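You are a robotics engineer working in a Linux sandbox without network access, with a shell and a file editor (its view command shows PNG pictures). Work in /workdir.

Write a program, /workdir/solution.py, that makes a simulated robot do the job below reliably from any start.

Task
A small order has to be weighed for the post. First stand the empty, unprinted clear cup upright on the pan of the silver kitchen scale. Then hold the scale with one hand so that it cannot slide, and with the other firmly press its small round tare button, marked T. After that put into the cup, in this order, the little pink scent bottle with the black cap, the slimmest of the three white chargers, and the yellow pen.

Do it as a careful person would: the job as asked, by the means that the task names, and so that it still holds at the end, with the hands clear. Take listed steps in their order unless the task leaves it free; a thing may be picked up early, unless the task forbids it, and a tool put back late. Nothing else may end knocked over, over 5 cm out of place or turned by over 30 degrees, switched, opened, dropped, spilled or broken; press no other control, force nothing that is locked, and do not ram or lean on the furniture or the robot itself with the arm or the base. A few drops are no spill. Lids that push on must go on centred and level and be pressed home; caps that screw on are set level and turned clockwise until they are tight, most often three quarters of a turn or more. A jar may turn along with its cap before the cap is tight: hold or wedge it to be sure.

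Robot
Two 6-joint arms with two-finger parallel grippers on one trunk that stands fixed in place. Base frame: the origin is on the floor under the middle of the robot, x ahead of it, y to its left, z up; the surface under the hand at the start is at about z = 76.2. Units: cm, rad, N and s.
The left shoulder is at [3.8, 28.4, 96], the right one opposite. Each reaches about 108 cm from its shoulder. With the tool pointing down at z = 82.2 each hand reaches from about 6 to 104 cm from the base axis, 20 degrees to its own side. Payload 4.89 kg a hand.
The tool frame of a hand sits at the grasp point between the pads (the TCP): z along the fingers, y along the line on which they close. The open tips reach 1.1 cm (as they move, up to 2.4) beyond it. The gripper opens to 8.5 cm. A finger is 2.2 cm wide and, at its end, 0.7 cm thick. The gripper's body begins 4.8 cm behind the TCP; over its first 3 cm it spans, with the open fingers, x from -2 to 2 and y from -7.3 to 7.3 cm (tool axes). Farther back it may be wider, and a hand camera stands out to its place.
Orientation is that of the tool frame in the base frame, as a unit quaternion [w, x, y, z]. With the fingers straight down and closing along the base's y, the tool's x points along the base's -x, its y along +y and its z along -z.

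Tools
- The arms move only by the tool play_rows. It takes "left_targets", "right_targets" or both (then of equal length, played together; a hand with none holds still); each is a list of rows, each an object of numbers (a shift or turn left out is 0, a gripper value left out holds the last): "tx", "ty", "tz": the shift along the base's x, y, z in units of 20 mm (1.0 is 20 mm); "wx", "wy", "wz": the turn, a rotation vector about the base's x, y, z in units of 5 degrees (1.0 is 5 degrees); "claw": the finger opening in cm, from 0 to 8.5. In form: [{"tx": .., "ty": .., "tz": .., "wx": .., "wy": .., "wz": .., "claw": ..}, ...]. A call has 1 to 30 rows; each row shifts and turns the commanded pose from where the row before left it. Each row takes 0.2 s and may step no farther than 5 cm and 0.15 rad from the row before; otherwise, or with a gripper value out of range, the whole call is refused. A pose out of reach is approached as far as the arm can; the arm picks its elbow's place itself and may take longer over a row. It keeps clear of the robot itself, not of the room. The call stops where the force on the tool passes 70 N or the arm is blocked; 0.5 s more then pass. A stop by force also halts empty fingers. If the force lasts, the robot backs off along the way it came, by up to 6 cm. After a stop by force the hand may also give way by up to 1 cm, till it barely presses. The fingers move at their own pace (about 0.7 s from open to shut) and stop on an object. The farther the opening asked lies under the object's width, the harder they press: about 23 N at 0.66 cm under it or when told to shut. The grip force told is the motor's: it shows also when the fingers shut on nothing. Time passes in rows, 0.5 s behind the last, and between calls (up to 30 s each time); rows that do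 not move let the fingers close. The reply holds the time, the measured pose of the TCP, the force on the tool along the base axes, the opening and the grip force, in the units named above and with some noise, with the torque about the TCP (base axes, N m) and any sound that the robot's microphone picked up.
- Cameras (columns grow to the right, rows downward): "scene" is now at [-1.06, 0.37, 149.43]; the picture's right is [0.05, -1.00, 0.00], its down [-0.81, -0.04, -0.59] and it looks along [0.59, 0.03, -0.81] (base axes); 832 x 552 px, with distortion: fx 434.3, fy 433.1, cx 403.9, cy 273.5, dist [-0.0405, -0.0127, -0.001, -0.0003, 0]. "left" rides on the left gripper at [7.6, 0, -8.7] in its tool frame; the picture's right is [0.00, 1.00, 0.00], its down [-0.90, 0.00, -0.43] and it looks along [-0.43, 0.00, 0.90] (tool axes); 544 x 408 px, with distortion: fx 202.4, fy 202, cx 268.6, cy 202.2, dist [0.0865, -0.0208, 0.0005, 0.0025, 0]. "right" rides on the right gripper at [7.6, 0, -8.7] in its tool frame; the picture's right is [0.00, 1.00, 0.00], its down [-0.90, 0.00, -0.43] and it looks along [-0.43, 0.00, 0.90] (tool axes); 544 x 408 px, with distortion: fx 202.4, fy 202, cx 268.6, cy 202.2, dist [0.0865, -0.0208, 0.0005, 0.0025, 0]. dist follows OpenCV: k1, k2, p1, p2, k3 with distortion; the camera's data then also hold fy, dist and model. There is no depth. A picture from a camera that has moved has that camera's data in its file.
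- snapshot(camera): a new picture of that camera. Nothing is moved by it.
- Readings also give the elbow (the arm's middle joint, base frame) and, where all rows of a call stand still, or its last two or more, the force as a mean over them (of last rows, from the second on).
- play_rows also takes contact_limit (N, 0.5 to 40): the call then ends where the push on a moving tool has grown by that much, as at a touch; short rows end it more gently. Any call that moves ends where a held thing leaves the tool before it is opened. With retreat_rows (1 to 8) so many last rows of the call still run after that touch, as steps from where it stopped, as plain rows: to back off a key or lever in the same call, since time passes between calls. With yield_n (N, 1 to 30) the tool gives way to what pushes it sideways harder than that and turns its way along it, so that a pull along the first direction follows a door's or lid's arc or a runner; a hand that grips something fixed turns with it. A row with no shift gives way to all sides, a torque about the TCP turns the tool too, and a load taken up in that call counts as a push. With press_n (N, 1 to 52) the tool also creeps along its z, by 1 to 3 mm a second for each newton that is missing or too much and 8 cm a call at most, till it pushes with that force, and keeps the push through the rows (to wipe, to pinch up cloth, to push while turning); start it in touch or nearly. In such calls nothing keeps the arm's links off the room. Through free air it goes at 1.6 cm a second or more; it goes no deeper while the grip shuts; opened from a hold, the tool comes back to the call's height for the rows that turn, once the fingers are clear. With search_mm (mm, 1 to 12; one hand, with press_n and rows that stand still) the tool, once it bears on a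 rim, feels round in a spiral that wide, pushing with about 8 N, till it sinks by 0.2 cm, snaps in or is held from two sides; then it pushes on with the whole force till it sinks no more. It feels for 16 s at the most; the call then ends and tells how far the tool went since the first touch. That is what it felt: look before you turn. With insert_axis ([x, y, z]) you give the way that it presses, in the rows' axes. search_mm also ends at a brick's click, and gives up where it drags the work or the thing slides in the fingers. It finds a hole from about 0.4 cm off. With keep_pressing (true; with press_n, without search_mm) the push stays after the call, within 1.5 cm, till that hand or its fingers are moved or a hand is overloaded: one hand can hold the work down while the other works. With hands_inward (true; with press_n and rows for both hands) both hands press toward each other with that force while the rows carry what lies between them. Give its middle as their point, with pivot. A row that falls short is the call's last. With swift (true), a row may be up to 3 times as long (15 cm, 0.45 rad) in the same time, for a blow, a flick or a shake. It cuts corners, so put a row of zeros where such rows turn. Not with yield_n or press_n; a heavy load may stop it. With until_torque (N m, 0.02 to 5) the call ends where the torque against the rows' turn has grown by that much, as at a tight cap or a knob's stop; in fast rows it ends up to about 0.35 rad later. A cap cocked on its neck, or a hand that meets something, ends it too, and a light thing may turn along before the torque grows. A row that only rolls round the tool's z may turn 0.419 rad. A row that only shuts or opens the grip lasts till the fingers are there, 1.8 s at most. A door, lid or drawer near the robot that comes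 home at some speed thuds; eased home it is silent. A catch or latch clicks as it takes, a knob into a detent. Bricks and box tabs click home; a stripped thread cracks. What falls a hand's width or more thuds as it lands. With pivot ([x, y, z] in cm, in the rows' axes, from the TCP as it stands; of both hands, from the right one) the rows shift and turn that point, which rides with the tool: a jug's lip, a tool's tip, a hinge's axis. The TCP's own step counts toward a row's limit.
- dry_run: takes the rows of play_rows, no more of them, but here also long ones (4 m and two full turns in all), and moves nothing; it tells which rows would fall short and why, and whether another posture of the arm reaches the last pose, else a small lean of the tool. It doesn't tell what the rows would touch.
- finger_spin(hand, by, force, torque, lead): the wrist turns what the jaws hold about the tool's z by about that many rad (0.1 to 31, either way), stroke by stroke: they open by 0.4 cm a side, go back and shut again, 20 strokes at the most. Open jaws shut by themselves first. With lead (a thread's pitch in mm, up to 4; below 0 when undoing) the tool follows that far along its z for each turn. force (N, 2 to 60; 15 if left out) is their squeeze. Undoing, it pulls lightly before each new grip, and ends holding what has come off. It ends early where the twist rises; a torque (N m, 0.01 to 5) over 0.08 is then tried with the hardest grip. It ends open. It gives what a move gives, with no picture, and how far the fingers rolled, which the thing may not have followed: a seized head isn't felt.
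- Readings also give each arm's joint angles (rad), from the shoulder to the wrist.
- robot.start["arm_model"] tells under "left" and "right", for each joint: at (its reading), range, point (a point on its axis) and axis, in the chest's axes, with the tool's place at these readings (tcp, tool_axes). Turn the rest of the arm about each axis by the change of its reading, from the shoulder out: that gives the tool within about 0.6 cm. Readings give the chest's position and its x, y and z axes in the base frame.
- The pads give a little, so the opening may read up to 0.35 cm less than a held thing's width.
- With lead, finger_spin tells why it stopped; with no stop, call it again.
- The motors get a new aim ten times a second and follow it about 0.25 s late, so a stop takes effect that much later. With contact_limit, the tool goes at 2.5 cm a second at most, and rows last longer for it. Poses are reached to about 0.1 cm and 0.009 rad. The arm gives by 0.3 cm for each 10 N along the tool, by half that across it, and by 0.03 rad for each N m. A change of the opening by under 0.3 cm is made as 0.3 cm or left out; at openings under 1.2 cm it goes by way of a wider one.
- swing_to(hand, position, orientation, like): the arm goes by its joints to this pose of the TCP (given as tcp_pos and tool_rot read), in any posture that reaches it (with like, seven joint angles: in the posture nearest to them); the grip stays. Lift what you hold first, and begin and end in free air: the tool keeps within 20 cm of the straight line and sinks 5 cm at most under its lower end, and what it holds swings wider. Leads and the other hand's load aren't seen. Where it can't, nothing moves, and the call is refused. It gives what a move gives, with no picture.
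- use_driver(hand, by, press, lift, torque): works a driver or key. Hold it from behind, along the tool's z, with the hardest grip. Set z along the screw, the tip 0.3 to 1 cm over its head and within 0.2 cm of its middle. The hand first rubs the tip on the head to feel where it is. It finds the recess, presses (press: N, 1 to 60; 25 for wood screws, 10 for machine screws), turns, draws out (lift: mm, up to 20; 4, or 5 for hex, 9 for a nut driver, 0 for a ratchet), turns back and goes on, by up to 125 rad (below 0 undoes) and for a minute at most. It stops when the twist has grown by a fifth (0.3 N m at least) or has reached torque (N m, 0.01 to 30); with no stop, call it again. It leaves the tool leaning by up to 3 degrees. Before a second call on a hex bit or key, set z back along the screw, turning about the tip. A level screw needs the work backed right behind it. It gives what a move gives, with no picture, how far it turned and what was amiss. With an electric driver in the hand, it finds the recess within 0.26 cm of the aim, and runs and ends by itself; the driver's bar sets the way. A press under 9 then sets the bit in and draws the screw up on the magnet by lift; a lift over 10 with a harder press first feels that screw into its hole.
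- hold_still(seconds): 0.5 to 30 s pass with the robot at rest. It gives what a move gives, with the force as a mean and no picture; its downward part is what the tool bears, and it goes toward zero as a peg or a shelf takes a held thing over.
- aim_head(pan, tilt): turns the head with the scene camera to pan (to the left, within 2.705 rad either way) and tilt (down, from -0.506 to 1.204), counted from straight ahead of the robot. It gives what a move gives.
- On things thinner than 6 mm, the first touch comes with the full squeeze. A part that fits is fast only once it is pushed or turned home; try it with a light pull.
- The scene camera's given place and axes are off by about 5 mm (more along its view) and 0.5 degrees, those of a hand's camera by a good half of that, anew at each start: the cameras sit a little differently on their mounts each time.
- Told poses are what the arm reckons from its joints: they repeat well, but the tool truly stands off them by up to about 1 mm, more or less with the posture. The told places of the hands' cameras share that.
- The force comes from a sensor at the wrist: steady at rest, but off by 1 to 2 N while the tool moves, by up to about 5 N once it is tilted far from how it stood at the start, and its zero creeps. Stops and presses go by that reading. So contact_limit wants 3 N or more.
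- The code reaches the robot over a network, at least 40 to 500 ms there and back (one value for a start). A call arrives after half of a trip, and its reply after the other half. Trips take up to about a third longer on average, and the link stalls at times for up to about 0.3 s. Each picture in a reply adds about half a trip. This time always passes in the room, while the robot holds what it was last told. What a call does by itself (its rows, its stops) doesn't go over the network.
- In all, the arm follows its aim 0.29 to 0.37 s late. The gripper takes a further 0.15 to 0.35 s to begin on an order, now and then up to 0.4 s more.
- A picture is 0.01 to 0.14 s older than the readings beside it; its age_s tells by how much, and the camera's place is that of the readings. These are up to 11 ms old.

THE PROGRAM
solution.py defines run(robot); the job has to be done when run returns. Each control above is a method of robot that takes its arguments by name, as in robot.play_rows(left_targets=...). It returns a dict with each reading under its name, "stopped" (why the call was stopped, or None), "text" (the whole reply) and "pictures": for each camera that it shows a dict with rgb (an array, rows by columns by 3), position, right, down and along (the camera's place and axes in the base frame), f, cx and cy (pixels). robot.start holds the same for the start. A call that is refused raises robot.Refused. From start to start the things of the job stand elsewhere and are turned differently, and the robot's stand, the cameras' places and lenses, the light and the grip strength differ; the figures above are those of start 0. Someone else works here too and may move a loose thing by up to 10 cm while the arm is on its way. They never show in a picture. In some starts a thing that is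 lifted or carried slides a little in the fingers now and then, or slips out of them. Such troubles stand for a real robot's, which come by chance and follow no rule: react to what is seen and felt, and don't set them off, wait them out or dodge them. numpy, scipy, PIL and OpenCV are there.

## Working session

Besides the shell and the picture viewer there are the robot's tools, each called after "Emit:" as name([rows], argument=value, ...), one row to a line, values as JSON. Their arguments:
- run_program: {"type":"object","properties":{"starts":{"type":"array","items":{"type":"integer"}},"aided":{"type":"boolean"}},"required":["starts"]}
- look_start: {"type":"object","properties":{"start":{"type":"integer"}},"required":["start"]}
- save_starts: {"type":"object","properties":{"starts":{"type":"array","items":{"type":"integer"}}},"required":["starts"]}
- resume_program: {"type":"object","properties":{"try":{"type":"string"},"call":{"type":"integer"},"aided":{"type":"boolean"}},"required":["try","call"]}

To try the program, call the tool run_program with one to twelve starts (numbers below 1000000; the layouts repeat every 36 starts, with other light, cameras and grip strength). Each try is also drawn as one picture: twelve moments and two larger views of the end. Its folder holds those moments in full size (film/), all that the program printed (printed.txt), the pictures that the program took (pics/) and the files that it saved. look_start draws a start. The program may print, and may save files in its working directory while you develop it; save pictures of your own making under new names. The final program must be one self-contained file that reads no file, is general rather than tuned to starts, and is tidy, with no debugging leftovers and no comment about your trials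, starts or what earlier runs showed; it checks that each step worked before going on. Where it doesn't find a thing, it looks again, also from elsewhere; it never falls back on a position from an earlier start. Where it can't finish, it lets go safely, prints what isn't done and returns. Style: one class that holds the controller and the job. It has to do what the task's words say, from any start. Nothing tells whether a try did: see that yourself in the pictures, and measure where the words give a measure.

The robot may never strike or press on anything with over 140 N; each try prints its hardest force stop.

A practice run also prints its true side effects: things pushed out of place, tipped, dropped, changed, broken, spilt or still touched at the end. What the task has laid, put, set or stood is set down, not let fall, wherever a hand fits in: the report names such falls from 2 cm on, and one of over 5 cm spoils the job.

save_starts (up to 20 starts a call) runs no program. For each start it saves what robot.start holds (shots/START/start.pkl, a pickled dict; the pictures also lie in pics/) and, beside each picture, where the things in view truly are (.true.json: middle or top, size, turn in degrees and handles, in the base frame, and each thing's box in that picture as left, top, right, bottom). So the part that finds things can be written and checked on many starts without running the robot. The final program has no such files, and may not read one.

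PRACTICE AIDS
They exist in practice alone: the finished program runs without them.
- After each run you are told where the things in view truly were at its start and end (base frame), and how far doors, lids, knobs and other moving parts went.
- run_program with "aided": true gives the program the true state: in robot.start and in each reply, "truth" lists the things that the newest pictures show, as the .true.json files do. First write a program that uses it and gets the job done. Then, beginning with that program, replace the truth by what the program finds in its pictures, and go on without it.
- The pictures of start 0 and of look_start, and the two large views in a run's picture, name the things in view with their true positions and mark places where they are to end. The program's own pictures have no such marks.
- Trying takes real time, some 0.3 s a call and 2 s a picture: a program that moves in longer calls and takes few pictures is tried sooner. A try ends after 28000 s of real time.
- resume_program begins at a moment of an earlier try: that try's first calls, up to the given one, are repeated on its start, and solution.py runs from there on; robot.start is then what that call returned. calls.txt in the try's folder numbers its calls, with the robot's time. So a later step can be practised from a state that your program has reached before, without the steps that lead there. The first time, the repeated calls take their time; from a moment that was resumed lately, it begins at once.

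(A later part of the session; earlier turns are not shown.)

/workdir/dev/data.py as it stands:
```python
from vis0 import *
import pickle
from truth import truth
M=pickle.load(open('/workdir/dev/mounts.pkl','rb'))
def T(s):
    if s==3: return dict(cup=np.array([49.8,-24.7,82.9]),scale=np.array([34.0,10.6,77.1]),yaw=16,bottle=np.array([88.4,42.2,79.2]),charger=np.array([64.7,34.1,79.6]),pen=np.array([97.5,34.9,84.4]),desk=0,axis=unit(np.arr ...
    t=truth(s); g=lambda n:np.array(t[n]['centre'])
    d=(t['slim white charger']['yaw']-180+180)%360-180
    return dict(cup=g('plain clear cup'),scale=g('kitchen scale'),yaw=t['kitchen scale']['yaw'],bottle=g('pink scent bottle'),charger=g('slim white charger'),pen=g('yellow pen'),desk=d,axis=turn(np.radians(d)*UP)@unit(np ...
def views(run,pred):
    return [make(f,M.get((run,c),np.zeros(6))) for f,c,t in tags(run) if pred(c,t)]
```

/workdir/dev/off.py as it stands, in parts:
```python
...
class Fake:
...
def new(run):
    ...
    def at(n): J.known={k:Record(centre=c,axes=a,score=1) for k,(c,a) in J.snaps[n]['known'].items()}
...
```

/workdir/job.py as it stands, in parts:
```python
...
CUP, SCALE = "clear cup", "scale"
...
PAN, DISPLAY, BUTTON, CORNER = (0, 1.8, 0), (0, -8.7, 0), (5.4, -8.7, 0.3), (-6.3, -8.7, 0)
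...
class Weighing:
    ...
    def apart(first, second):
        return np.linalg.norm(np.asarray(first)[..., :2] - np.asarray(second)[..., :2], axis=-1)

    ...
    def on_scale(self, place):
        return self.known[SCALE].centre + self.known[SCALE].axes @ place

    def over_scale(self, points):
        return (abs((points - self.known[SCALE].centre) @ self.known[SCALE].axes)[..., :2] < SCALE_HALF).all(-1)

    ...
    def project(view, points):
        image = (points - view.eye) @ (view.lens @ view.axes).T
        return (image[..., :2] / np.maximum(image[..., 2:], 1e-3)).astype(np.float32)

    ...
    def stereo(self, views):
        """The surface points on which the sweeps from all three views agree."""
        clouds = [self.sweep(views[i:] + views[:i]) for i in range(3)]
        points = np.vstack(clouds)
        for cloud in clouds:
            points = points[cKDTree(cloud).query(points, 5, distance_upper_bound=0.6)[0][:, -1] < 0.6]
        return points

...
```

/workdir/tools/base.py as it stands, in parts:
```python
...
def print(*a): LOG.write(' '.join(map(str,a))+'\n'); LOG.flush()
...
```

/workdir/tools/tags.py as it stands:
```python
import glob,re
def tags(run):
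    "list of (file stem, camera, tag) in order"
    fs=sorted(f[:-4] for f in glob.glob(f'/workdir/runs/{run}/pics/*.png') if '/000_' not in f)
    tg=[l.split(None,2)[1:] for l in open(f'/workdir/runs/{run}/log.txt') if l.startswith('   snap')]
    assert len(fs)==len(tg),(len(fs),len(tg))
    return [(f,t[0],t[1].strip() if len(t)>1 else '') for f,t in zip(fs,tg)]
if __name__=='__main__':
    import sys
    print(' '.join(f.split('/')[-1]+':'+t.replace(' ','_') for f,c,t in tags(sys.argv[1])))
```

View /workdir/runs/022_start1120/film.png

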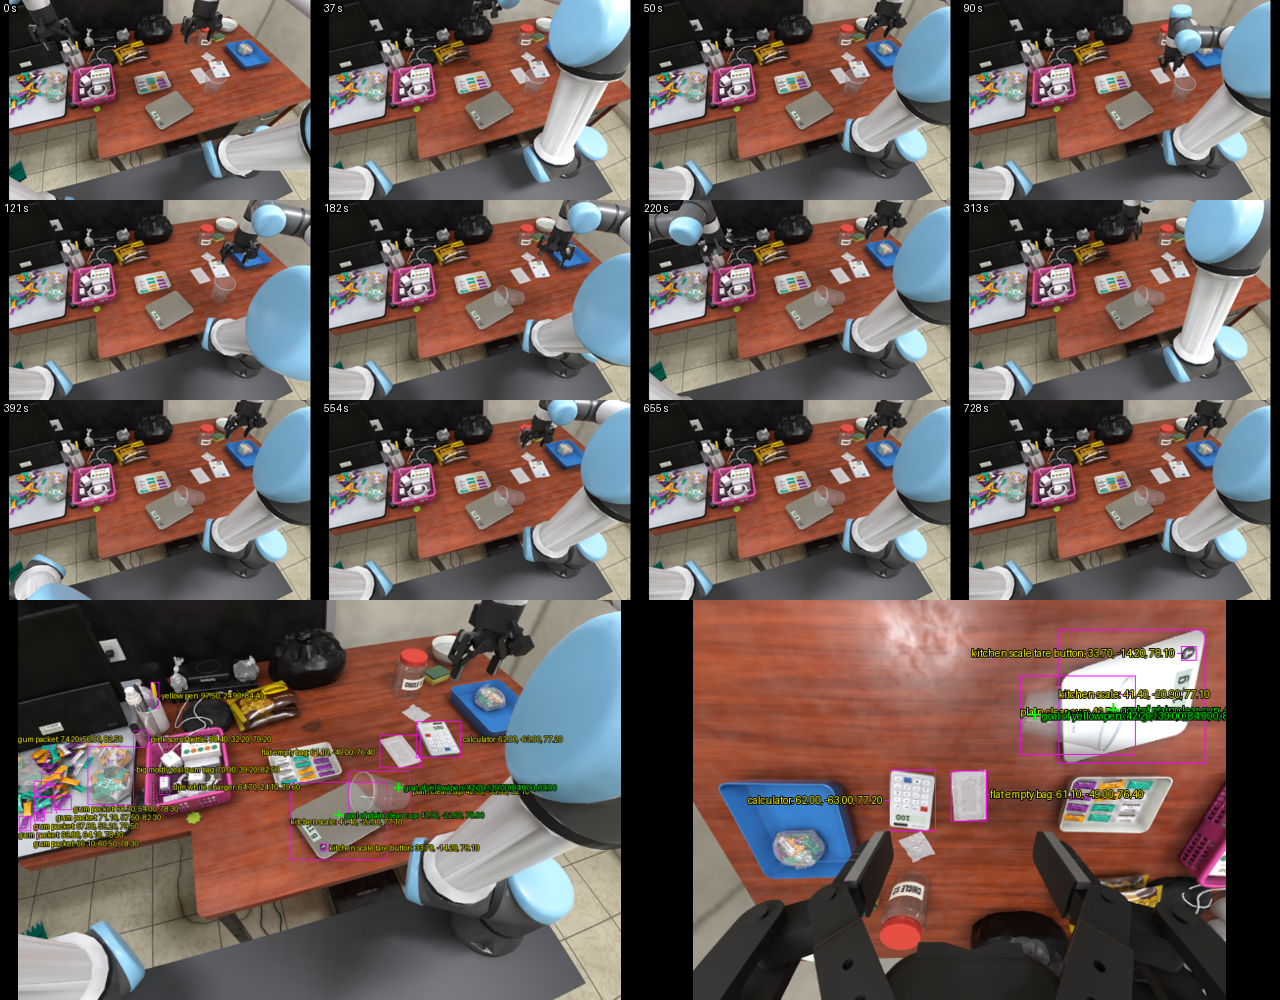

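```bash
cd /workdir && grep -h -i "slipped\|left the tool" runs/0*/log.txt | grep -v TROUBLE | cut -c1-140; echo; grep -l "slipped" runs/0*/log.txt; ls runs | wc -l
```

```text
move left [ 59.7  29.1 101.1] -> [59.72, 29.11, 91.17] [-1.1, 0.3, -0.6] 0.93 stopped in row 6 (left hand): the held thing left the tool; th
move left [31.82, 2.92, 100.0] err 3.54 F [0.7, -0.1, 0.5] w 0.0 t 170.8 stopped in row 20 (left hand): the held thing left the tool; the co
move left [64.69, 34.11, 100.0] err 0.02 F [0.4, -0.1, 0.0] w 2.89 t 175.4 stopped in row 5 (left hand): the held thing left the tool; the c
move left [88.16, 32.96, 88.61] err 0.04 F [0.8, 0.6, -0.1] w 0.0 t 132.4 stopped in row 4 (left hand): the held thing left the tool; the co
go l [88.02 42.68 88.59] [0.02 -0.54 -0.84] e0.09 F [0.2 0.1 0.6] w 0.0 t 198.2 stopped in row 3 (left hand): the held thing left the tool; 
go l [82.98 37.92 109.52] [0.2 -0.53 -0.83] e8.07 F [-2.6 6.1 0.3] w 0.0 t 216.3 stopped in row 5 (left hand): the held thing left the tool;
go l [64.76 29.13 85.04] [-0.0 -0.0 -1.0] e0.04 F [0.1 -0.2 -1.1] w 4.76 t 320.5 stopped in row 3 (left hand): the held thing left the tool;
go l [29.14 1.12 97.25] [-0.0 0.0 -1.0] e6.57 F [0.9 -0.2 0.1] w 0.8 t 291.0 stopped in row 10 (left hand): the held thing left the tool; th
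go l [87.75 37.82 88.78] [0.11 -0.55 -0.83] e0.05 F [2.2 -0.8 -1.3] w 0.0 t 241.0 stopped in row 3 (left hand): the held thing left the tool
go r [31.1 -25.65 92.85] [0.0 -0.12 -0.99] e0.06 F [0.5 -0.3 -0.1] w 0.0 t 86.6 stopped in row 2 (right hand): the held thing left the tool;
go l [38.79 7.18 97.04] [-0.0 -0.0 -1.0] e0.10 F [0.7 -0.1 -0.8] w 4.85 t 382.6 stopped in row 18 (left hand): the held thing left the tool;
go l [30.13 20.66 83.04] [0.25 0.43 -0.87] e0.05 F [-1.3 -0.9 -1.2] w 0.0 t 445.9 stopped in row 3 (left hand): the held thing left the tool
go r [43.29 -17.85 93.12] [-0.03 -0.11 -0.99] e8.03 F [1.2 0.8 -0.6] w 0.0 t 137.5 stopped in row 6 (right hand): the held thing left the to

runs/013_start3/log.txt
runs/015_start1052/log.txt
runs/019_start1062/log.txt
runs/019_start1065/log.txt
runs/020_start1076/log.txt
runs/021_start1111/log.txt
runs/021_start1115/log.txt
runs/022_start1116/log.txt
runs/022_start1120/log.txt
91
```

```bash
cd /workdir && ls runs/019_start1065 runs/019_start1065/film; grep -v snap runs/019_start1065/log.txt | grep -B8 -A22 "left the tool" | cut -c1-200
```

```text
runs/019_start1065:
calls.txt
film
film.png
log.txt
pics
printed.txt
snaps.pkl
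solution.py

runs/019_start1065/film:
00_0s.png
01_40s.png
02_77s.png
03_120s.png
04_174s.png
05_232s.png
06_312s.png
07_412s.png
08_506s.png
09_600s.png
10_748s.png
11_858s.png
HOVER 0.82 [60.37 29.12 79.86]
go l [59.57 29.12 84.65] [0.0 0.0 -1.0] e0.07 F [-0.2 0.3 0.7] w 7.12 t 277.7 
go l [59.57 29.12 81.15] [0.0 0.0 -1.0] e0.08 F [0.2 -0.2 0.4] w 7.12 t 279.8 
grip left 0 6.0 30.5 [0.3, -0.2, 0.8]
go l [59.49 29.13 85.21] [0.0 0.0 -1.0] e0.02 F [0.0 0.4 -0.4] w 6.0 t 283.7 
RELEASE [-1.25 0.81 1.97] z [-0.0 -0.0 -1.0] spot [-1.3 0.75] fall 12.26
go l [59.5 29.12 89.45] [0.0 0.0 -1.0] e0.05 F [0.0 0.1 0.0] w 6.0 t 285.4 
go l [32.32 15.12 97.25] [0.0 0.0 -1.0] e0.13 F [0.4 0.8 -0.1] w 6.0 t 288.4 
go l [29.14 1.12 97.25] [-0.0 0.0 -1.0] e6.57 F [0.9 -0.2 0.1] w 0.8 t 291.0 stopped in row 10 (left hand): the held thing left the tool; the commanded pose is now the measured one
TROUBLE RuntimeError('the slim white charger slipped out of the fingers')
go r [48.0 -52.0 112.0] [0.0 -0.0 -1.0] e0.03 F [0.1 0.9 0.4] w 0.0 t 291.9 
go l [30.63 7.52 105.0] [0.0 0.0 -1.0] e0.03 F [-0.3 1.0 -0.3] w 0.0 t 293.2 
go l [48.0 52.0 112.0] [-0.01 0.0 -1.0] e0.08 F [-0.4 0.5 0.0] w 0.0 t 296.5 
STEP put the slim white charger into the cup
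go l [35.57 1.11 105.0] [0.05 -0.06 -1.0] e0.09 F [-0.5 0.9 0.1] w 8.52 t 300.3 
go l [40.06 5.09 105.0] [0.04 -0.05 -1.0] e0.03 F [-0.3 1.0 0.3] w 8.52 t 301.5 
go l [34.5 6.84 105.0] [0.05 -0.05 -1.0] e0.06 F [-0.2 -0.2 0.2] w 8.52 t 302.7 
DETECT scale 3 0.89 [31.94 0.85 78.0] [-0.29 0.96 0.0] | 0.54 [58.9 -12.17 78.0] [-1.0 -0.01 0.0]
DETECT clear cup 3 0.52 [30.37 0.3 91.48]  | 0.10 [37.97 -7.07 91.31]  | 0.10 [30.59 5.17 91.64] 
DISPLAY max 0.56 width 3.95 diff 0.02
go l [48.0 52.0 112.0] [0.0 -0.01 -1.0] e0.11 F [-0.4 0.8 -0.4] w 8.52 t 311.3 
      TRUTH slim white charger [59.7 29.1 79.6] -> [23.7 14.8 77.5] 67.0 90
go l [26.85 4.21 105.0] [0.01 0.01 -1.0] e0.13 F [-0.1 0.8 0.7] w 8.52 t 315.8 
go l [31.73 7.69 105.0] [-0.01 -0.01 -1.0] e0.08 F [-0.7 0.2 0.6] w 8.52 t 317.0 
go l [26.39 10.02 105.0] [0.0 0.0 -1.0] e0.07 F [0.2 -0.2 0.4] w 8.52 t 318.2 
DETECT slim white charger 3 0.78 [23.36 14.16 77.66] [0.39 0.92 0.01] | 0.08 [18.71 19.04 77.07] [-0.01 1.0 -0.0] | 0.07 [18.86 -3.01 80.71] [0.05 -1.0 -0.01]
GRASP slim white charger 0.78 [23.36 14.16 77.66] [0.39 0.92 0.01] -> [23.36 14.16 79.41] z [0.0 0.0 -1.0] y [0.92 -0.39 0.0] w 2.0 cost 1.77
go l [23.36 14.16 105.0] [0.0 -0.0 -1.0] e0.11 F [-0.5 0.2 -0.2] w 3.08 t 330.8 
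go l [23.36 14.16 91.41] [0.0 -0.0 -1.0] e0.04 F [-0.6 0.0 0.4] w 3.08 t 332.5 
go l [23.36 14.16 83.91] [0.0 -0.0 -1.0] e0.10 F [0.2 0.6 1.0] w 3.08 t 334.4 
HOVER 0.78 [23.37 14.11 77.52]
```

```bash
cd /workdir && for s in 1118 1123; do echo == $s; grep -v snap runs/022_start$s/log.txt | sed -n '/FORCED/,$p' | grep -v "e0\.[01]. F" | head -44 | cut -c1-200; done
```

```text
== 1118
FORCED pink scent bottle [55.29 2.3 107.62]
TROUBLE RuntimeError('the pink scent bottle was dropped for practice')
STEP put the pink scent bottle into the cup
DETECT scale 3 0.71 [30.76 -7.29 78.0] [0.15 0.99 0.0] | 0.36 [57.6 -16.88 78.0] [-0.99 0.16 0.0] | 0.34 [22.72 -7.98 78.0] [-0.52 0.85 0.0]
DETECT clear cup 3 0.40 [29.2 -7.09 91.52]  | 0.12 [35.99 0.94 91.35]  | 0.11 [27.54 0.84 91.42] 
DISPLAY max 0.5 width 2.8 diff False
      TRUTH pink scent bottle [83.4 32.2 79.2] -> [62.4 2.1 77.5] -88.0 90
DETECT pink scent bottle 3 0.85 [62.53 2.21 77.08] [1.0 0.03 -0.04]
DETECT pink scent bottle 3 0.88 [62.55 2.1 77.09] [1.0 0.03 -0.08]
GRASP pink scent bottle 0.88 [62.55 2.1 77.09] [1.0 0.03 -0.08] -> [60.12 1.45 79.37] z [0.4 0.37 -0.84] y [0.01 0.91 0.41] w 2.5 cost 11.77
HOVER 0.81 [62.44 2.13 77.39]
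go r [60.0 1.49 82.87] [0.41 0.39 -0.83] e0.88 F [1.4 -5.4 15.7] w 4.56 t 303.1 
go r [60.0 1.49 79.37] [0.41 0.38 -0.83] e4.35 F [2.0 -0.3 1.8] w 4.44 t 304.2 touch
TROUBLE RuntimeError('something is in the way at the pink scent bottle')
STEP put the pink scent bottle into the cup
DETECT scale 3 0.72 [30.75 -7.3 78.0] [0.15 0.99 0.0] | 0.57 [58.84 -16.5 78.0] [-1.0 -0.01 0.0] | 0.38 [24.17 -6.19 78.0] [-0.1 1.0 0.0]
DETECT clear cup 3 0.41 [29.22 -7.1 91.53]  | 0.11 [36.03 0.89 91.38]  | 0.11 [27.57 0.77 91.39] 
DISPLAY max 0.51 width 2.85 diff False
DETECT pink scent bottle 3 0.81 [62.54 2.25 76.93] [1.0 0.02 -0.02]
DETECT pink scent bottle 3 0.87 [62.61 2.1 76.95] [1.0 0.03 -0.02]
GRASP pink scent bottle 0.87 [62.61 2.1 76.95] [1.0 0.03 -0.02] -> [60.07 2.31 79.18] z [0.46 -0.17 -0.87] y [0.04 -0.98 0.21] w 2.5 cost 17.61
go r [60.07 2.31 83.68] [0.47 -0.14 -0.87] e1.06 F [1.7 6.3 14.5] w 5.16 t 372.4 
      TRUTH slim white charger [59.7 24.2 79.6] -> [60.3 22.9 79.6] 177.0 0
      TRUTH silver tin [60.4 12.9 77.9] -> [60.5 11.6 77.9] -93.0 0
      TRUTH small white charger [59.3 15.4 80.5] -> [59.5 14.2 80.5] 77.0 0
      TRUTH long coiled cable [58.5 15.1 80.0] -> [58.6 13.9 80.0] -93.0 3
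      TRUTH vitamin box [70.0 12.3 81.4] -> [70.0 10.5 81.4] -96.0 0
      TRUTH white cable box [68.6 12.8 78.4] -> [68.6 11.1 78.4] -93.0 0
      TRUTH magenta basket [62.7 16.5 79.9] -> [62.9 15.1 79.9] -93.0 0
HOVER 0.48 [62.57 2.08 77.0]
go r [60.03 2.3 82.68] [0.46 -0.16 -0.87] e0.62 F [4.1 -2.1 11.9] w 6.04 t 373.7 
go r [60.03 2.3 79.18] [0.46 -0.15 -0.87] e3.23 F [-0.4 0.6 3.9] w 6.28 t 374.6 touch
TROUBLE RuntimeError('something is in the way at the pink scent bottle')
STEP put the pink scent bottle into the cup
DETECT scale 3 0.71 [30.74 -7.29 78.0] [0.15 0.99 0.0] | 0.36 [57.52 -17.07 78.0] [-0.99 0.16 0.0] | 0.36 [21.65 -6.71 78.0] [-0.16 0.99 0.0]
DETECT clear cup 3 0.40 [29.22 -7.05 91.48]  | 0.11 [36.01 1.0 91.25]  | 0.10 [27.54 0.59 91.39] 
DISPLAY max 0.48 width 2.85 diff False
      TRUTH slim white charger [60.3 22.9 79.6] -> [60.4 22.1 79.6] 173.0 0
DETECT pink scent bottle 3 0.78 [62.47 2.0 77.11] [0.99 0.05 -0.11]
      TRUTH small white charger [59.5 14.2 80.5] -> [59.1 13.5 80.5] 73.0 0
      TRUTH long coiled cable [58.6 13.9 80.0] -> [58.2 13.2 80.0] -97.0 3
      TRUTH vitamin box [70.0 10.5 81.4] -> [69.3 9.1 81.4] -100.0 0
      TRUTH silver tin [60.5 11.6 77.9] -> [59.9 10.8 77.9] -97.0 0
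      TRUTH magenta basket [62.9 15.1 79.9] -> [62.5 14.1 79.9] -97.0 0
== 1123
FORCED pink scent bottle [58.41 23.8 109.29]
TROUBLE RuntimeError('the pink scent bottle was dropped for practice')
STEP put the pink scent bottle into the cup
      TRUTH pink scent bottle [88.4 37.2 79.2] -> [58.6 25.5 79.8] -3.0 79
DETECT scale 3 0.92 [36.74 2.11 78.0] [-0.72 -0.69 -0.0] | 0.54 [35.31 31.72 78.0] [0.02 -1.0 -0.0] | 0.31 [14.44 15.37 78.0] [0.59 -0.81 -0.0]
DETECT clear cup 3 0.71 [35.59 2.83 91.32]  | 0.15 [45.16 -1.05 91.45]  | 0.11 [44.78 -5.04 89.45] 
DISPLAY max 0.55 width 2.75 diff False
DETECT pink scent bottle 3 0.76 [58.66 25.65 79.21] [0.04 0.99 0.12]
DETECT pink scent bottle 3 0.86 [58.6 25.65 79.33] [0.02 0.98 0.18] | 0.12 [61.62 28.41 84.69] [-0.28 0.26 0.92] | 0.10 [57.76 27.59 83.48] [0.1 0.82 0.57]
GRASP pink scent bottle 0.86 [58.6 25.65 79.33] [0.02 0.98 0.18] -> [58.69 30.07 81.58] z [-0.01 -0.3 -0.95] y [-1.0 0.02 -0.0] w 2.5 cost 4.94
HOVER 0.78 [58.63 25.6 79.21]
go l [58.72 30.02 81.58] [-0.01 -0.31 -0.95] e1.22 F [-0.7 -0.3 -1.1] w 4.44 t 278.6 touch
TROUBLE RuntimeError('something is in the way at the pink scent bottle')
STEP put the pink scent bottle into the cup
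DETECT scale 3 0.91 [36.74 2.13 78.0] [-0.72 -0.69 -0.0] | 0.31 [14.98 15.25 78.0] [0.55 -0.83 -0.0] | 0.25 [19.09 19.05 78.0] [0.62 -0.79 -0.0]
DETECT clear cup 3 0.71 [35.67 2.78 91.19]  | 0.14 [44.73 -2.3 91.31]  | 0.11 [45.41 2.95 91.29] 
DISPLAY max 0.52 width 2.8 diff False
DETECT pink scent bottle 3 0.79 [58.47 25.67 79.37] [-0.0 0.98 0.22] | 0.27 [65.43 26.58 79.23] [-0.12 -0.1 0.99]
DETECT pink scent bottle 3 0.87 [58.4 25.69 79.51] [0.01 0.98 0.21] | 0.07 [61.19 27.69 85.29] [-0.21 0.04 0.98]
GRASP pink scent bottle 0.87 [58.4 25.69 79.51] [0.01 0.98 0.21] -> [58.45 30.04 81.91] z [-0.0 -0.27 -0.96] y [-1.0 0.01 -0.0] w 2.5 cost 8.02
HOVER 0.77 [58.51 25.58 79.17]
go l [58.55 29.93 81.91] [0.0 -0.27 -0.96] e1.17 F [-0.2 -0.5 -0.6] w 4.44 t 344.4 touch
TROUBLE RuntimeError('something is in the way at the pink scent bottle')
STEP put the pink scent bottle into the cup
DETECT scale 3 0.92 [36.77 2.14 78.0] [-0.72 -0.69 -0.0] | 0.35 [35.21 33.98 78.0] [0.31 -0.95 -0.0] | 0.32 [12.38 15.24 78.0] [-0.59 0.81 0.0]
DETECT clear cup 3 0.71 [35.64 2.86 91.28]  | 0.16 [45.49 -1.5 90.94]  | 0.11 [44.89 -5.07 89.43] 
DISPLAY max 0.49 width 2.8 diff False
DETECT pink scent bottle 3 0.78 [58.41 25.61 79.45] [0.01 0.98 0.18]
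DETECT pink scent bottle 3 0.88 [58.41 25.64 79.33] [0.01 0.98 0.19] | 0.06 [56.13 24.68 83.87] [-0.61 -0.24 0.75]
GRASP pink scent bottle 0.88 [58.41 25.64 79.33] [0.01 0.98 0.19] -> [57.75 30.4 81.27] z [0.44 -0.52 -0.73] y [-0.81 0.12 -0.58] w 2.5 cost 10.76
HOVER 0.51 [58.36 25.66 79.67]
go l [57.7 30.43 84.77] [0.44 -0.52 -0.74] e0.37 F [1.3 -0.4 8.5] w 4.32 t 405.5 
go l [57.7 30.43 81.27] [0.44 -0.52 -0.74] e3.67 F [-0.4 1.0 -0.5] w 4.41 t 406.7 touch
TROUBLE RuntimeError('something is in the way at the pink scent bottle')
STEP put the pink scent bottle into the cup
DETECT scale 3 0.90 [36.7 2.14 78.0] [-0.72 -0.69 -0.0] | 0.32 [14.02 15.95 78.0] [-0.68 0.73 0.0] | 0.25 [19.12 18.81 78.0] [0.63 -0.78 -0.0]
DETECT clear cup 3 0.71 [35.59 2.84 91.29]  | 0.15 [45.35 -1.17 91.16]  | 0.11 [44.78 -4.99 89.46] 
DISPLAY max 0.52 width 2.8 diff False
DETECT pink scent bottle 3 0.79 [58.3 25.71 79.27] [-0.01 0.98 0.21]
DETECT pink scent bottle 3 0.84 [58.18 25.73 79.45] [-0.0 0.98 0.22] | 0.13 [61.13 28.46 84.83] [-0.28 0.25 0.93]
GRASP pink scent bottle 0.84 [58.18 25.73 79.45] [-0.0 0.98 0.22] -> [58.18 30.06 81.88] z [0.0 -0.26 -0.96] y [-1.0 -0.0 -0.0] w 2.5 cost 11.72
HOVER 0.74 [58.29 25.64 79.14]
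go l [58.28 29.97 81.88] [0.0 -0.26 -0.96] e1.25 F [-0.9 -0.6 -0.9] w 4.44 t 468.3 touch
TROUBLE RuntimeError('something is in the way at the pink scent bottle')
```

```bash
cd /workdir && tail -3 runs/019_start1062/calls.txt | cut -c1-200; grep -v snap runs/019_start1062/log.txt | grep -B4 -A14 "left the tool" | cut -c1-170; grep -n "21[5-9]\.\|22[0-2]\." runs/019_start1062/calls.txt | head; printf 'def run(robot):\n    robot.hold_still(seconds=1)\n' > solution.py
```

```text
258 508.9 s play_rows
259 509.1 s snapshot
260 519.4 s play_rows
HOVER 0.8 [65.54 29.17 79.74]
go l [64.75 29.18 84.59] [0.0 0.0 -1.0] e0.07 F [-0.6 -0.9 0.1] w 7.08 t 314.2 
go l [64.75 29.18 81.09] [-0.0 0.0 -1.0] e0.08 F [-0.4 -0.7 0.1] w 7.08 t 316.5 
grip left 0 6.0 34.4 [-0.5, -1.0, 0.1]
go l [64.76 29.13 85.04] [-0.0 -0.0 -1.0] e0.04 F [0.1 -0.2 -1.1] w 4.76 t 320.5 stopped in row 3 (left hand): the held thing left the tool; the commanded pose is now the
TROUBLE RuntimeError('the slim white charger slipped out of the fingers')
go r [48.0 -52.0 112.0] [-0.0 -0.0 -1.0] e0.04 F [0.2 -0.6 -0.1] w 8.53 t 321.5 
go l [64.74 29.1 105.0] [0.0 -0.0 -1.0] e0.07 F [-0.6 -0.1 -0.6] w 0.0 t 323.8 
go l [48.0 52.0 112.0] [0.0 -0.0 -1.0] e0.06 F [-0.5 -0.2 -0.6] w 0.0 t 327.3 
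STEP put the slim white charger into the cup
go r [29.36 1.71 105.0] [0.03 0.04 -1.0] e0.18 F [-0.5 -0.3 -0.4] w 8.53 t 331.4 
go r [34.34 -1.64 105.0] [0.02 0.06 -1.0] e0.04 F [-0.4 -0.4 0.0] w 8.53 t 333.0 
go r [29.06 -4.11 105.0] [0.04 0.04 -1.0] e0.09 F [0.0 -0.2 -0.2] w 8.53 t 334.6 
DETECT scale 3 0.85 [36.98 8.0 78.0] [0.94 -0.33 -0.0] | 0.52 [38.85 13.39 78.0] [0.94 -0.33 -0.0] | 0.30 [14.91 -5.08 78.0] [0.51 0.86 0.0]
DETECT clear cup 3 0.66 [37.54 10.01 91.47]  | 0.13 [32.73 16.12 91.35]  | 0.12 [38.0 14.07 89.49] 
DISPLAY max 0.34 width 3.9 diff 0.02
go r [48.0 -52.0 112.0] [-0.0 0.0 -1.0] e0.06 F [-0.9 -0.1 0.0] w 8.53 t 343.0 
go l [59.93 25.05 105.0] [0.16 -0.03 -0.99] e0.07 F [0.0 -0.5 -0.5] w 8.53 t 347.0 
go l [61.22 30.91 105.0] [0.16 -0.04 -0.99] e0.08 F [0.5 -0.9 -0.5] w 8.53 t 348.6 
117:117 216.5 s play_rows
118:118 218.5 s play_rows
119:119 220.1 s play_rows
120:120 220.4 s dry_run
121:121 222.9 s play_rows
```

```bash
cd /workdir && for r in 019_start1065 020_start1076 021_start1111 021_start1115; do echo == $r; grep -v snap runs/$r/log.txt | grep -B3 -A1 "left the tool" | cut -c1-120; done; grep -l "82.98 37.92 109.52" runs/*/log.txt
```

```text
== 019_start1065
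RELEASE [-1.25 0.81 1.97] z [-0.0 -0.0 -1.0] spot [-1.3 0.75] fall 12.26
go l [59.5 29.12 89.45] [0.0 0.0 -1.0] e0.05 F [0.0 0.1 0.0] w 6.0 t 285.4 
go l [32.32 15.12 97.25] [0.0 0.0 -1.0] e0.13 F [0.4 0.8 -0.1] w 6.0 t 288.4 
go l [29.14 1.12 97.25] [-0.0 0.0 -1.0] e6.57 F [0.9 -0.2 0.1] w 0.8 t 291.0 stopped in row 10 (left hand): the held thi
TROUBLE RuntimeError('the slim white charger slipped out of the fingers')
== 020_start1076
go l [87.8 37.88 88.33] [0.11 -0.55 -0.83] e0.03 F [1.2 -0.4 -1.0] w 4.39 t 234.5 
go l [88.04 37.98 84.84] [0.11 -0.55 -0.83] e0.09 F [1.7 -0.9 -1.7] w 4.39 t 237.0 
grip left 0 2.52 23.2 [2.1, -1.0, -0.9]
go l [87.75 37.82 88.78] [0.11 -0.55 -0.83] e0.05 F [2.2 -0.8 -1.3] w 0.0 t 241.0 stopped in row 3 (left hand): the held
TROUBLE RuntimeError('the pink scent bottle slipped out of the fingers')
== 021_start1111
TRACK clear cup 0.11 0.8 [31.05 -36.33 89.92]
grip right 0 0.6 34.8 [-0.2, -0.3, 0.5]
go r [31.14 -31.52 92.53] [0.0 -0.11 -0.99] e0.04 F [0.1 -0.9 -0.3] w 0.6 t 85.4 
go r [31.1 -25.65 92.85] [0.0 -0.12 -0.99] e0.06 F [0.5 -0.3 -0.1] w 0.0 t 86.6 stopped in row 2 (right hand): the held 
TROUBLE RuntimeError('the clear cup slipped out of the fingers')
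== 021_start1115
RELEASE [-1.34 0.76 2.03] z [-0.0 -0.0 -1.0] spot [-1.3 0.75] fall 12.43
go l [64.75 33.94 88.95] [0.0 -0.0 -1.0] e0.09 F [0.1 -0.1 -1.5] w 6.01 t 376.1 
go l [54.77 23.56 97.04] [-0.0 0.0 -1.0] e0.06 F [0.2 -0.2 -1.0] w 6.01 t 378.2 
go l [38.79 7.18 97.04] [-0.0 -0.0 -1.0] e0.10 F [0.7 -0.1 -0.8] w 4.85 t 382.6 stopped in row 18 (left hand): the held 
TROUBLE RuntimeError('the slim white charger slipped out of the fingers')
runs/015_start1052/log.txt
```

```bash
cd /workdir && grep -v snap runs/015_start1052/log.txt | grep -B5 -A16 "left the tool" | cut -c1-170; grep  " 21[5-9]\.\| 22[0-2]\." runs/015_start1052/calls.txt | head
```

```text
go l [83.0 37.92 88.11] [0.2 -0.52 -0.83] e0.09 F [-2.9 4.9 0.1] w 4.44 t 208.7 
go l [83.08 38.01 84.61] [0.2 -0.52 -0.83] e0.10 F [-2.4 4.9 0.3] w 4.44 t 211.1 
grip left 0 2.55 31.1 [-2.6, 5.1, 0.4]
go l [82.89 37.93 88.6] [0.2 -0.53 -0.83] e0.09 F [-2.8 5.0 -0.5] w 2.55 t 214.4 
RELEASE pink scent bottle [0.96 -0.62 -1.57] z [0.43 -0.25 -0.87] spot [1.3 -0.75] fall 3.02
go l [82.98 37.92 109.52] [0.2 -0.53 -0.83] e8.07 F [-2.6 6.1 0.3] w 0.0 t 216.3 stopped in row 5 (left hand): the held thing left the tool; the commanded pose is now the
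TROUBLE RuntimeError('the pink scent bottle slipped out of the fingers')
go l [82.93 37.94 105.0] [0.2 -0.53 -0.83] e0.06 F [-2.9 5.1 -0.2] w 0.0 t 217.6 
STEP put the pink scent bottle into the cup
go l [34.57 -0.04 105.0] [0.05 -0.06 -1.0] e0.05 F [-0.1 0.8 -0.7] w 8.5 t 221.7 
go l [39.18 3.8 105.0] [0.05 -0.06 -1.0] e0.06 F [0.0 0.3 -0.6] w 8.5 t 223.3 
go l [33.67 5.72 105.0] [0.05 -0.06 -1.0] e0.08 F [0.0 0.4 -0.3] w 8.5 t 224.9 
DETECT scale 3 0.79 [32.15 6.66 78.0] [0.54 0.84 0.0] | 0.56 [59.03 -12.2 78.0] [1.0 0.01 -0.0] | 0.48 [28.08 9.23 78.0] [0.54 0.84 0.0]
DETECT clear cup 3 0.39 [30.5 7.84 91.51]  | 0.10 [38.61 14.6 89.67]  | 0.09 [31.03 12.28 89.24] 
DISPLAY max 0.71 width 2.8 diff 0.03
go l [48.0 52.0 112.0] [-0.0 -0.0 -1.0] e0.09 F [0.5 -0.5 0.3] w 8.5 t 232.8 
      TRUTH pink scent bottle [83.4 37.2 79.2] -> [82.3 37.1 79.2] -107.0 0
go l [73.54 33.43 105.0] [0.33 -0.01 -0.95] e0.10 F [-1.4 1.8 -1.0] w 8.5 t 237.0 
go l [73.86 39.42 105.0] [0.33 -0.02 -0.94] e0.07 F [-1.6 1.5 -1.4] w 8.5 t 238.7 
go l [68.71 36.69 105.0] [0.33 -0.02 -0.94] e0.10 F [-1.4 2.2 -1.4] w 8.5 t 240.3 
DETECT pink scent bottle 3 0.67 [82.51 37.17 79.32] [-0.02 -0.02 1.0]
RELEASE pink scent bottle [1.03 -0.6 -1.71] z [0.43 -0.25 -0.87] spot [1.3 -0.75] fall 2.86
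112 216.3 s play_rows
113 217.6 s play_rows
114 221.7 s play_rows
115 221.9 s snapshot
```

Emit:
resume_program(try="015_start1052", call=113, aided=true)

```text
start 1052: the program ran to its end; ended at 219 s after 1 calls; force stops 0; side effects: none; picture: runs/023_start1052/film.png
truly, at the start (base frame, cm): 
truly, at the end (base frame, cm): plain clear cup middle [30.3, 7.8, 84.7], turned 93.0 degrees; kitchen scale pan top [30.6, 7.6, 78.0], turned 57.0 degrees; kitchen scale middle [32.1, 6.6, 77.1], turned 57.0 degrees; kitchen scale tare button middle [42.3, 6.6, 78.1], slid to -0.0 (shut 0.0, open 0.2); pink scent bottle middle [82.3, 37.1, 79.2], turned -107.0 degrees; slim white charger middle [59.7, 29.1, 79.6], turned 180.0 degrees; yellow pen middle [92.5, 29.9, 84.4], turned -91.0 degrees; spray button middle [80.7, 32.0, 98.0], slid to -0.0 (shut 0.0, open 0.6); black marker middle [89.1, 34.2, 84.7], turned -91.0 degrees; black scent cap middle [82.3, 37.1, 83.4], turned -107.0 degrees; orange pen middle [91.5, 34.9, 84.0], turned -90.0 degrees; black pen middle [93.3, 33.5, 84.2], turned -89.0 degrees; teal highlighter middle [88.8, 31.6, 81.7], turned -90.0 degrees; tall clear spray bottle middle [80.7, 32.0, 86.7], turned -90.0 degrees; white mug middle [89.1, 32.6, 81.0], turned 169.0 degrees; mixed gum bag middle [75.3, 45.0, 80.8], turned -90.0 degrees
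truly, parts that move: kitchen scale tare button slides from 0 (shut) to 2 (open) mm: -0 at the start, -0 to -0 on the way, -0 at the end; spray button slides from 0 (shut) to 6 (open) mm: -0 at the start, -0 to -0 on the way, -0 at the end
```

```bash
cd /workdir && grep -v "^go" runs/022_start1121/log.txt | sed -n '/FORCED slim/,$p' | head -70 | cut -c1-210
```

```text
FORCED slim white charger [35.99 10.35 96.51]
TROUBLE RuntimeError('the slim white charger was dropped for practice')
STEP put the slim white charger into the cup
   snap left logged/add/has_arrived/inspect/look_round 61
   snap left logged/add/has_arrived/inspect/look_round 62
      TRUTH slim white charger [59.7 29.1 79.6] -> [37.1 13.7 79.0] -131.0 180
   snap left logged/add/has_arrived/inspect/look_round 63
DETECT scale 3 0.89 [31.85 8.56 78.0] [-0.99 -0.13 -0.0] | 0.49 [33.96 34.36 78.0] [-1.0 0.0 -0.0] | 0.33 [27.28 35.79 78.0] [-0.65 0.76 0.0]
DETECT clear cup 3 0.76 [32.09 6.61 91.87]  | 0.14 [38.82 -0.35 91.31]  | 0.14 [28.2 14.42 89.54] 
DISPLAY max 0.59 width 3.8 diff True
DETECT slim white charger 3 0.18 [23.68 17.29 80.39] [-0.05 -0.0 1.0] | 0.12 [18.93 -2.39 81.59] [0.07 -1.0 -0.0] | 0.09 [18.95 -4.68 78.46] [0.06 -1.0 -0.0]
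STEP put the yellow pen into the cup
   snap scene logged/add/pick/overview 64
DETECT yellow pen 12 0.71 [93.02 28.75 89.92] [0.1 -0.18 0.98] | 0.40 [86.84 -11.34 85.42] [0.25 -0.97 -0.07]
   snap left logged/add/pick/seek/sight/look_round 65
   snap left logged/add/pick/seek/sight/look_round 66
   snap left logged/add/pick/seek/sight/look_round 67
DETECT yellow pen 3 0.92 [93.03 28.84 89.98] [0.13 -0.19 0.97]
GRASP yellow pen 0.92 [93.03 28.84 89.98] [0.13 -0.19 0.97] -> [92.34 28.14 91.3] z [0.41 0.42 -0.81] y [-0.45 0.87 0.23] w 1.1 cost 0.38
   snap left logged/add/pick 68
HOVER 0.72 [93.19 28.83 89.75]
grip left 0 1.08 42.9 [-2.0, -0.2, 0.1]
RELEASE [-1.17 0.63 1.76] z [0.43 -0.25 -0.87] spot [-1.3 0.75] fall 0.0
FORCED yellow pen [62.84 2.71 109.61]
TROUBLE RuntimeError('the yellow pen was dropped for practice')
STEP put the yellow pen into the cup
   snap left logged/add/has_arrived/inspect/look_round 69
   snap left logged/add/has_arrived/inspect/look_round 70
      TRUTH yellow pen [92.5 29.9 84.4] -> [58.5 13.5 79.8] -63.0 101
      TRUTH small white charger [59.3 20.4 80.5] -> [59.3 20.8 80.5] 82.0 0
   snap left logged/add/has_arrived/inspect/look_round 71
DETECT scale 3 0.89 [31.82 8.57 78.0] [-0.99 -0.13 -0.0] | 0.48 [33.99 34.41 78.0] [-1.0 -0.0 -0.0] | 0.32 [26.86 36.07 78.0] [-0.71 0.71 0.0]
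DETECT clear cup 3 0.76 [32.05 6.61 91.89]  | 0.14 [38.75 -1.22 91.34]  | 0.12 [27.97 14.42 89.59] 
DISPLAY max 0.53 width 3.85 diff False
   snap scene logged/add/pick/overview 72
   snap scene logged/add/pick/seek/places/overview 73
   snap left logged/add/pick/seek/sight/look_round 74
   snap left logged/add/pick/seek/sight/look_round 75
   snap left logged/add/pick/seek/sight/look_round 76
DETECT yellow pen 3 0.34 [77.99 2.72 83.47] [-0.86 0.01 0.51] | 0.32 [54.47 13.59 78.81] [-0.54 0.07 -0.84]
   snap left logged/add/pick/seek/sight/look_round 77
   snap left logged/add/pick/seek/sight/look_round 78
   snap left logged/add/pick/seek/sight/look_round 79
DETECT yellow pen 3 0.27 [78.12 2.81 84.3] [-0.24 0.15 0.96]
   snap left logged/add/pick/seek/sight/look_round 80
   snap left logged/add/pick/seek/sight/look_round 81
   snap left logged/add/pick/seek/sight/look_round 82
DETECT yellow pen 3 0.35 [76.77 3.01 84.37] [-0.45 0.49 0.75] | 0.30 [54.1 13.25 78.13] [-0.73 -0.07 -0.68]
   snap left logged/add/pick/seek/sight/look_round 83
   snap left logged/add/pick/seek/sight/look_round 84
   snap left logged/add/pick/seek/sight/look_round 85
DETECT yellow pen 3 0.06 [84.24 14.6 92.78] [0.97 0.23 -0.05] | 0.01 [77.58 16.26 93.18] [-0.59 0.46 0.67] | 0.01 [80.16 42.11 90.87] [-0.53 0.8 -0.29]
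   snap left logged/add/pick/seek/places/survey 86
   snap left logged/add/pick/seek/places/survey 87
   snap left logged/add/pick/seek/places/survey 88
   snap left logged/add/pick/seek/places/survey 89
   snap left logged/add/pick/seek/places/survey 90
   snap left logged/add/pick/seek/places/survey 91
mount left [0.33 0.14 -0.4 0.12 0.06 0.11]
   snap right logged/add/pick/seek/places/survey 92
   snap right logged/add/pick/seek/places/survey 93
   snap right logged/add/pick/seek/places/survey 94
   snap right logged/add/pick/seek/places/survey 95
   snap right logged/add/pick/seek/places/survey 96
   snap right logged/add/pick/seek/places/survey 97
mount right [0.05 -0.02 0.01 -0.21 0.14 0.17]
   snap scene logged/add/pick/seek/places/survey/overview 98
DETECT yellow pen 12 0.45 [86.92 -10.24 84.94] [-0.16 0.99 -0.02] | 0.34 [89.6 -3.61 85.13] [-0.31 0.95 0.06]
   snap right logged/add/pick/seek/sight/look_round 99
   snap right logged/add/pick/seek/sight/look_round 100
```

View /workdir/runs/022_start1121/film.png

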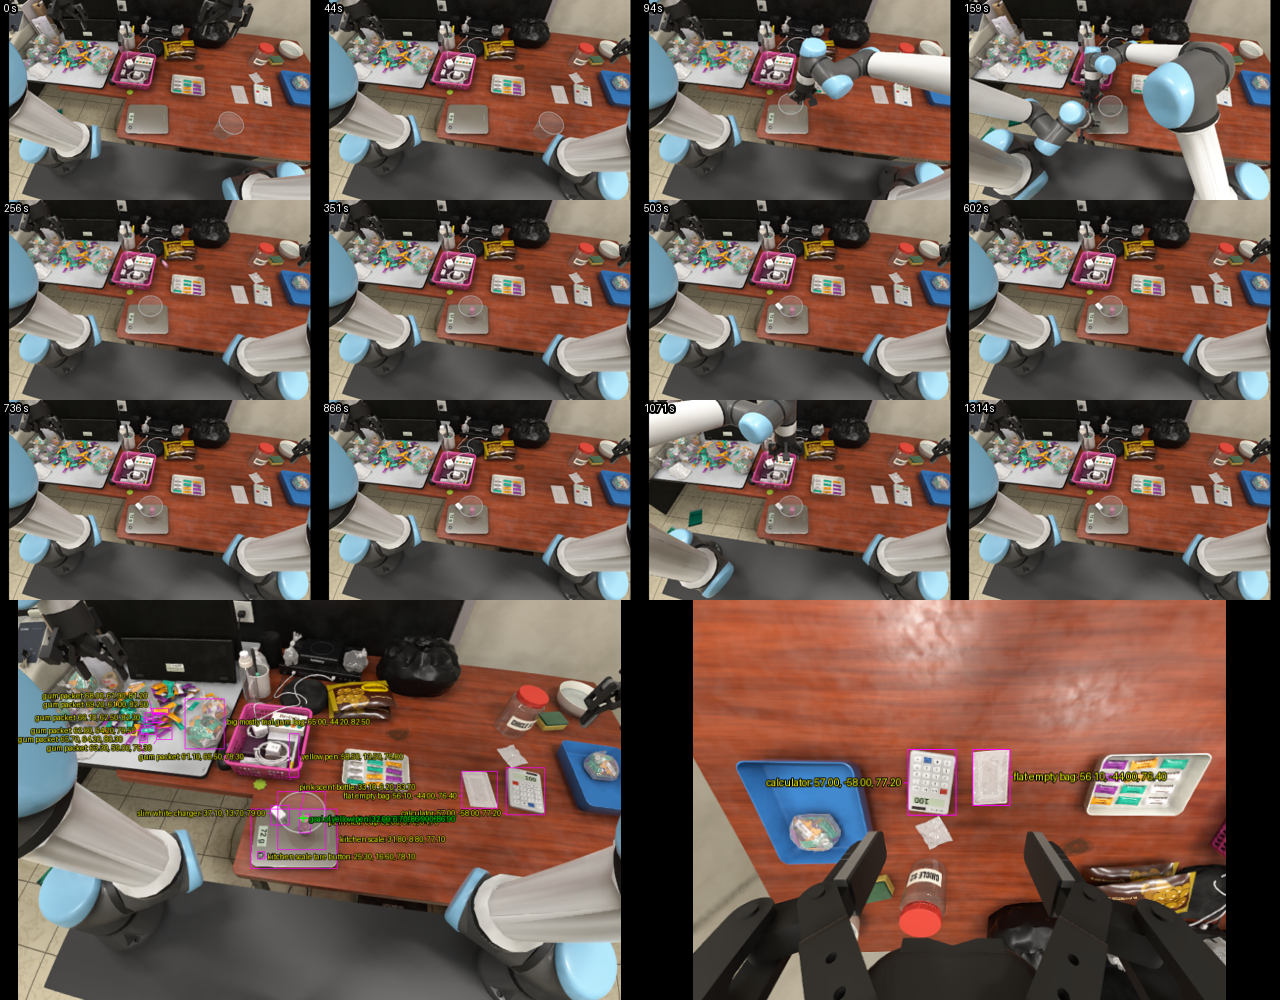

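```bash
cd /workdir && export OMP_NUM_THREADS=1 OPENBLAS_NUM_THREADS=1 && cat > dev/t30.py <<'E'
from off import *
J=new('022_start1121'); J.at(64)
V=[J.v(n) for n in (61,62,63)]
S=J.v(64); S0=J.v(J.idx('scene')[-1])
print([ (n,J.snaps[n]['tag']) for n in J.idx('scene')])
ims=[v.rgb[...,::-1] for v in V]
u=J.project(S,J.on_scale(PAN)[None])[0].astype(int)
c=cv2.resize(S.rgb[u[1]-70:u[1]+50,u[0]-80:u[0]+80,::-1],(544,408),interpolation=cv2.INTER_CUBIC)
cv2.imwrite('view/a.png',np.vstack([np.hstack(ims[:2]),np.hstack([ims[2],c])]))
P=J.stereo(V); m=J.over_scale(P)&(P[:,2]>78.8)&(J.apart(P,J.known[CUP].centre)>5.8); print(m.sum(),P[m].mean(0))
E
python dev/t30.py
```

```text
[(12, 'logged/survey/overview'), (13, 'logged/stand_cup/seek/places/overview'), (17, 'logged/stand_cup/seek/places/overview'), (35, 'logged/add/pick/overview'), (43, 'logged/add/pick/overview'), (44, 'logged/add/pick/seek/places/overview'), (56, 'logged/add/pick/overview'), (64, 'logged/add/pick/overview'), (72, 'logged/add/pick/overview'), (73, 'logged/add/pick/seek/places/overview'), (98, 'logged/add/pick/seek/places/survey/overview'), (118, 'logged/add/pick/overview'), (125, 'logged/add/pick/seek/places/overview'), (147, 'logged/add/pick/seek/places/survey/overview')]
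1095 [37.3  11.32 83.55]
```

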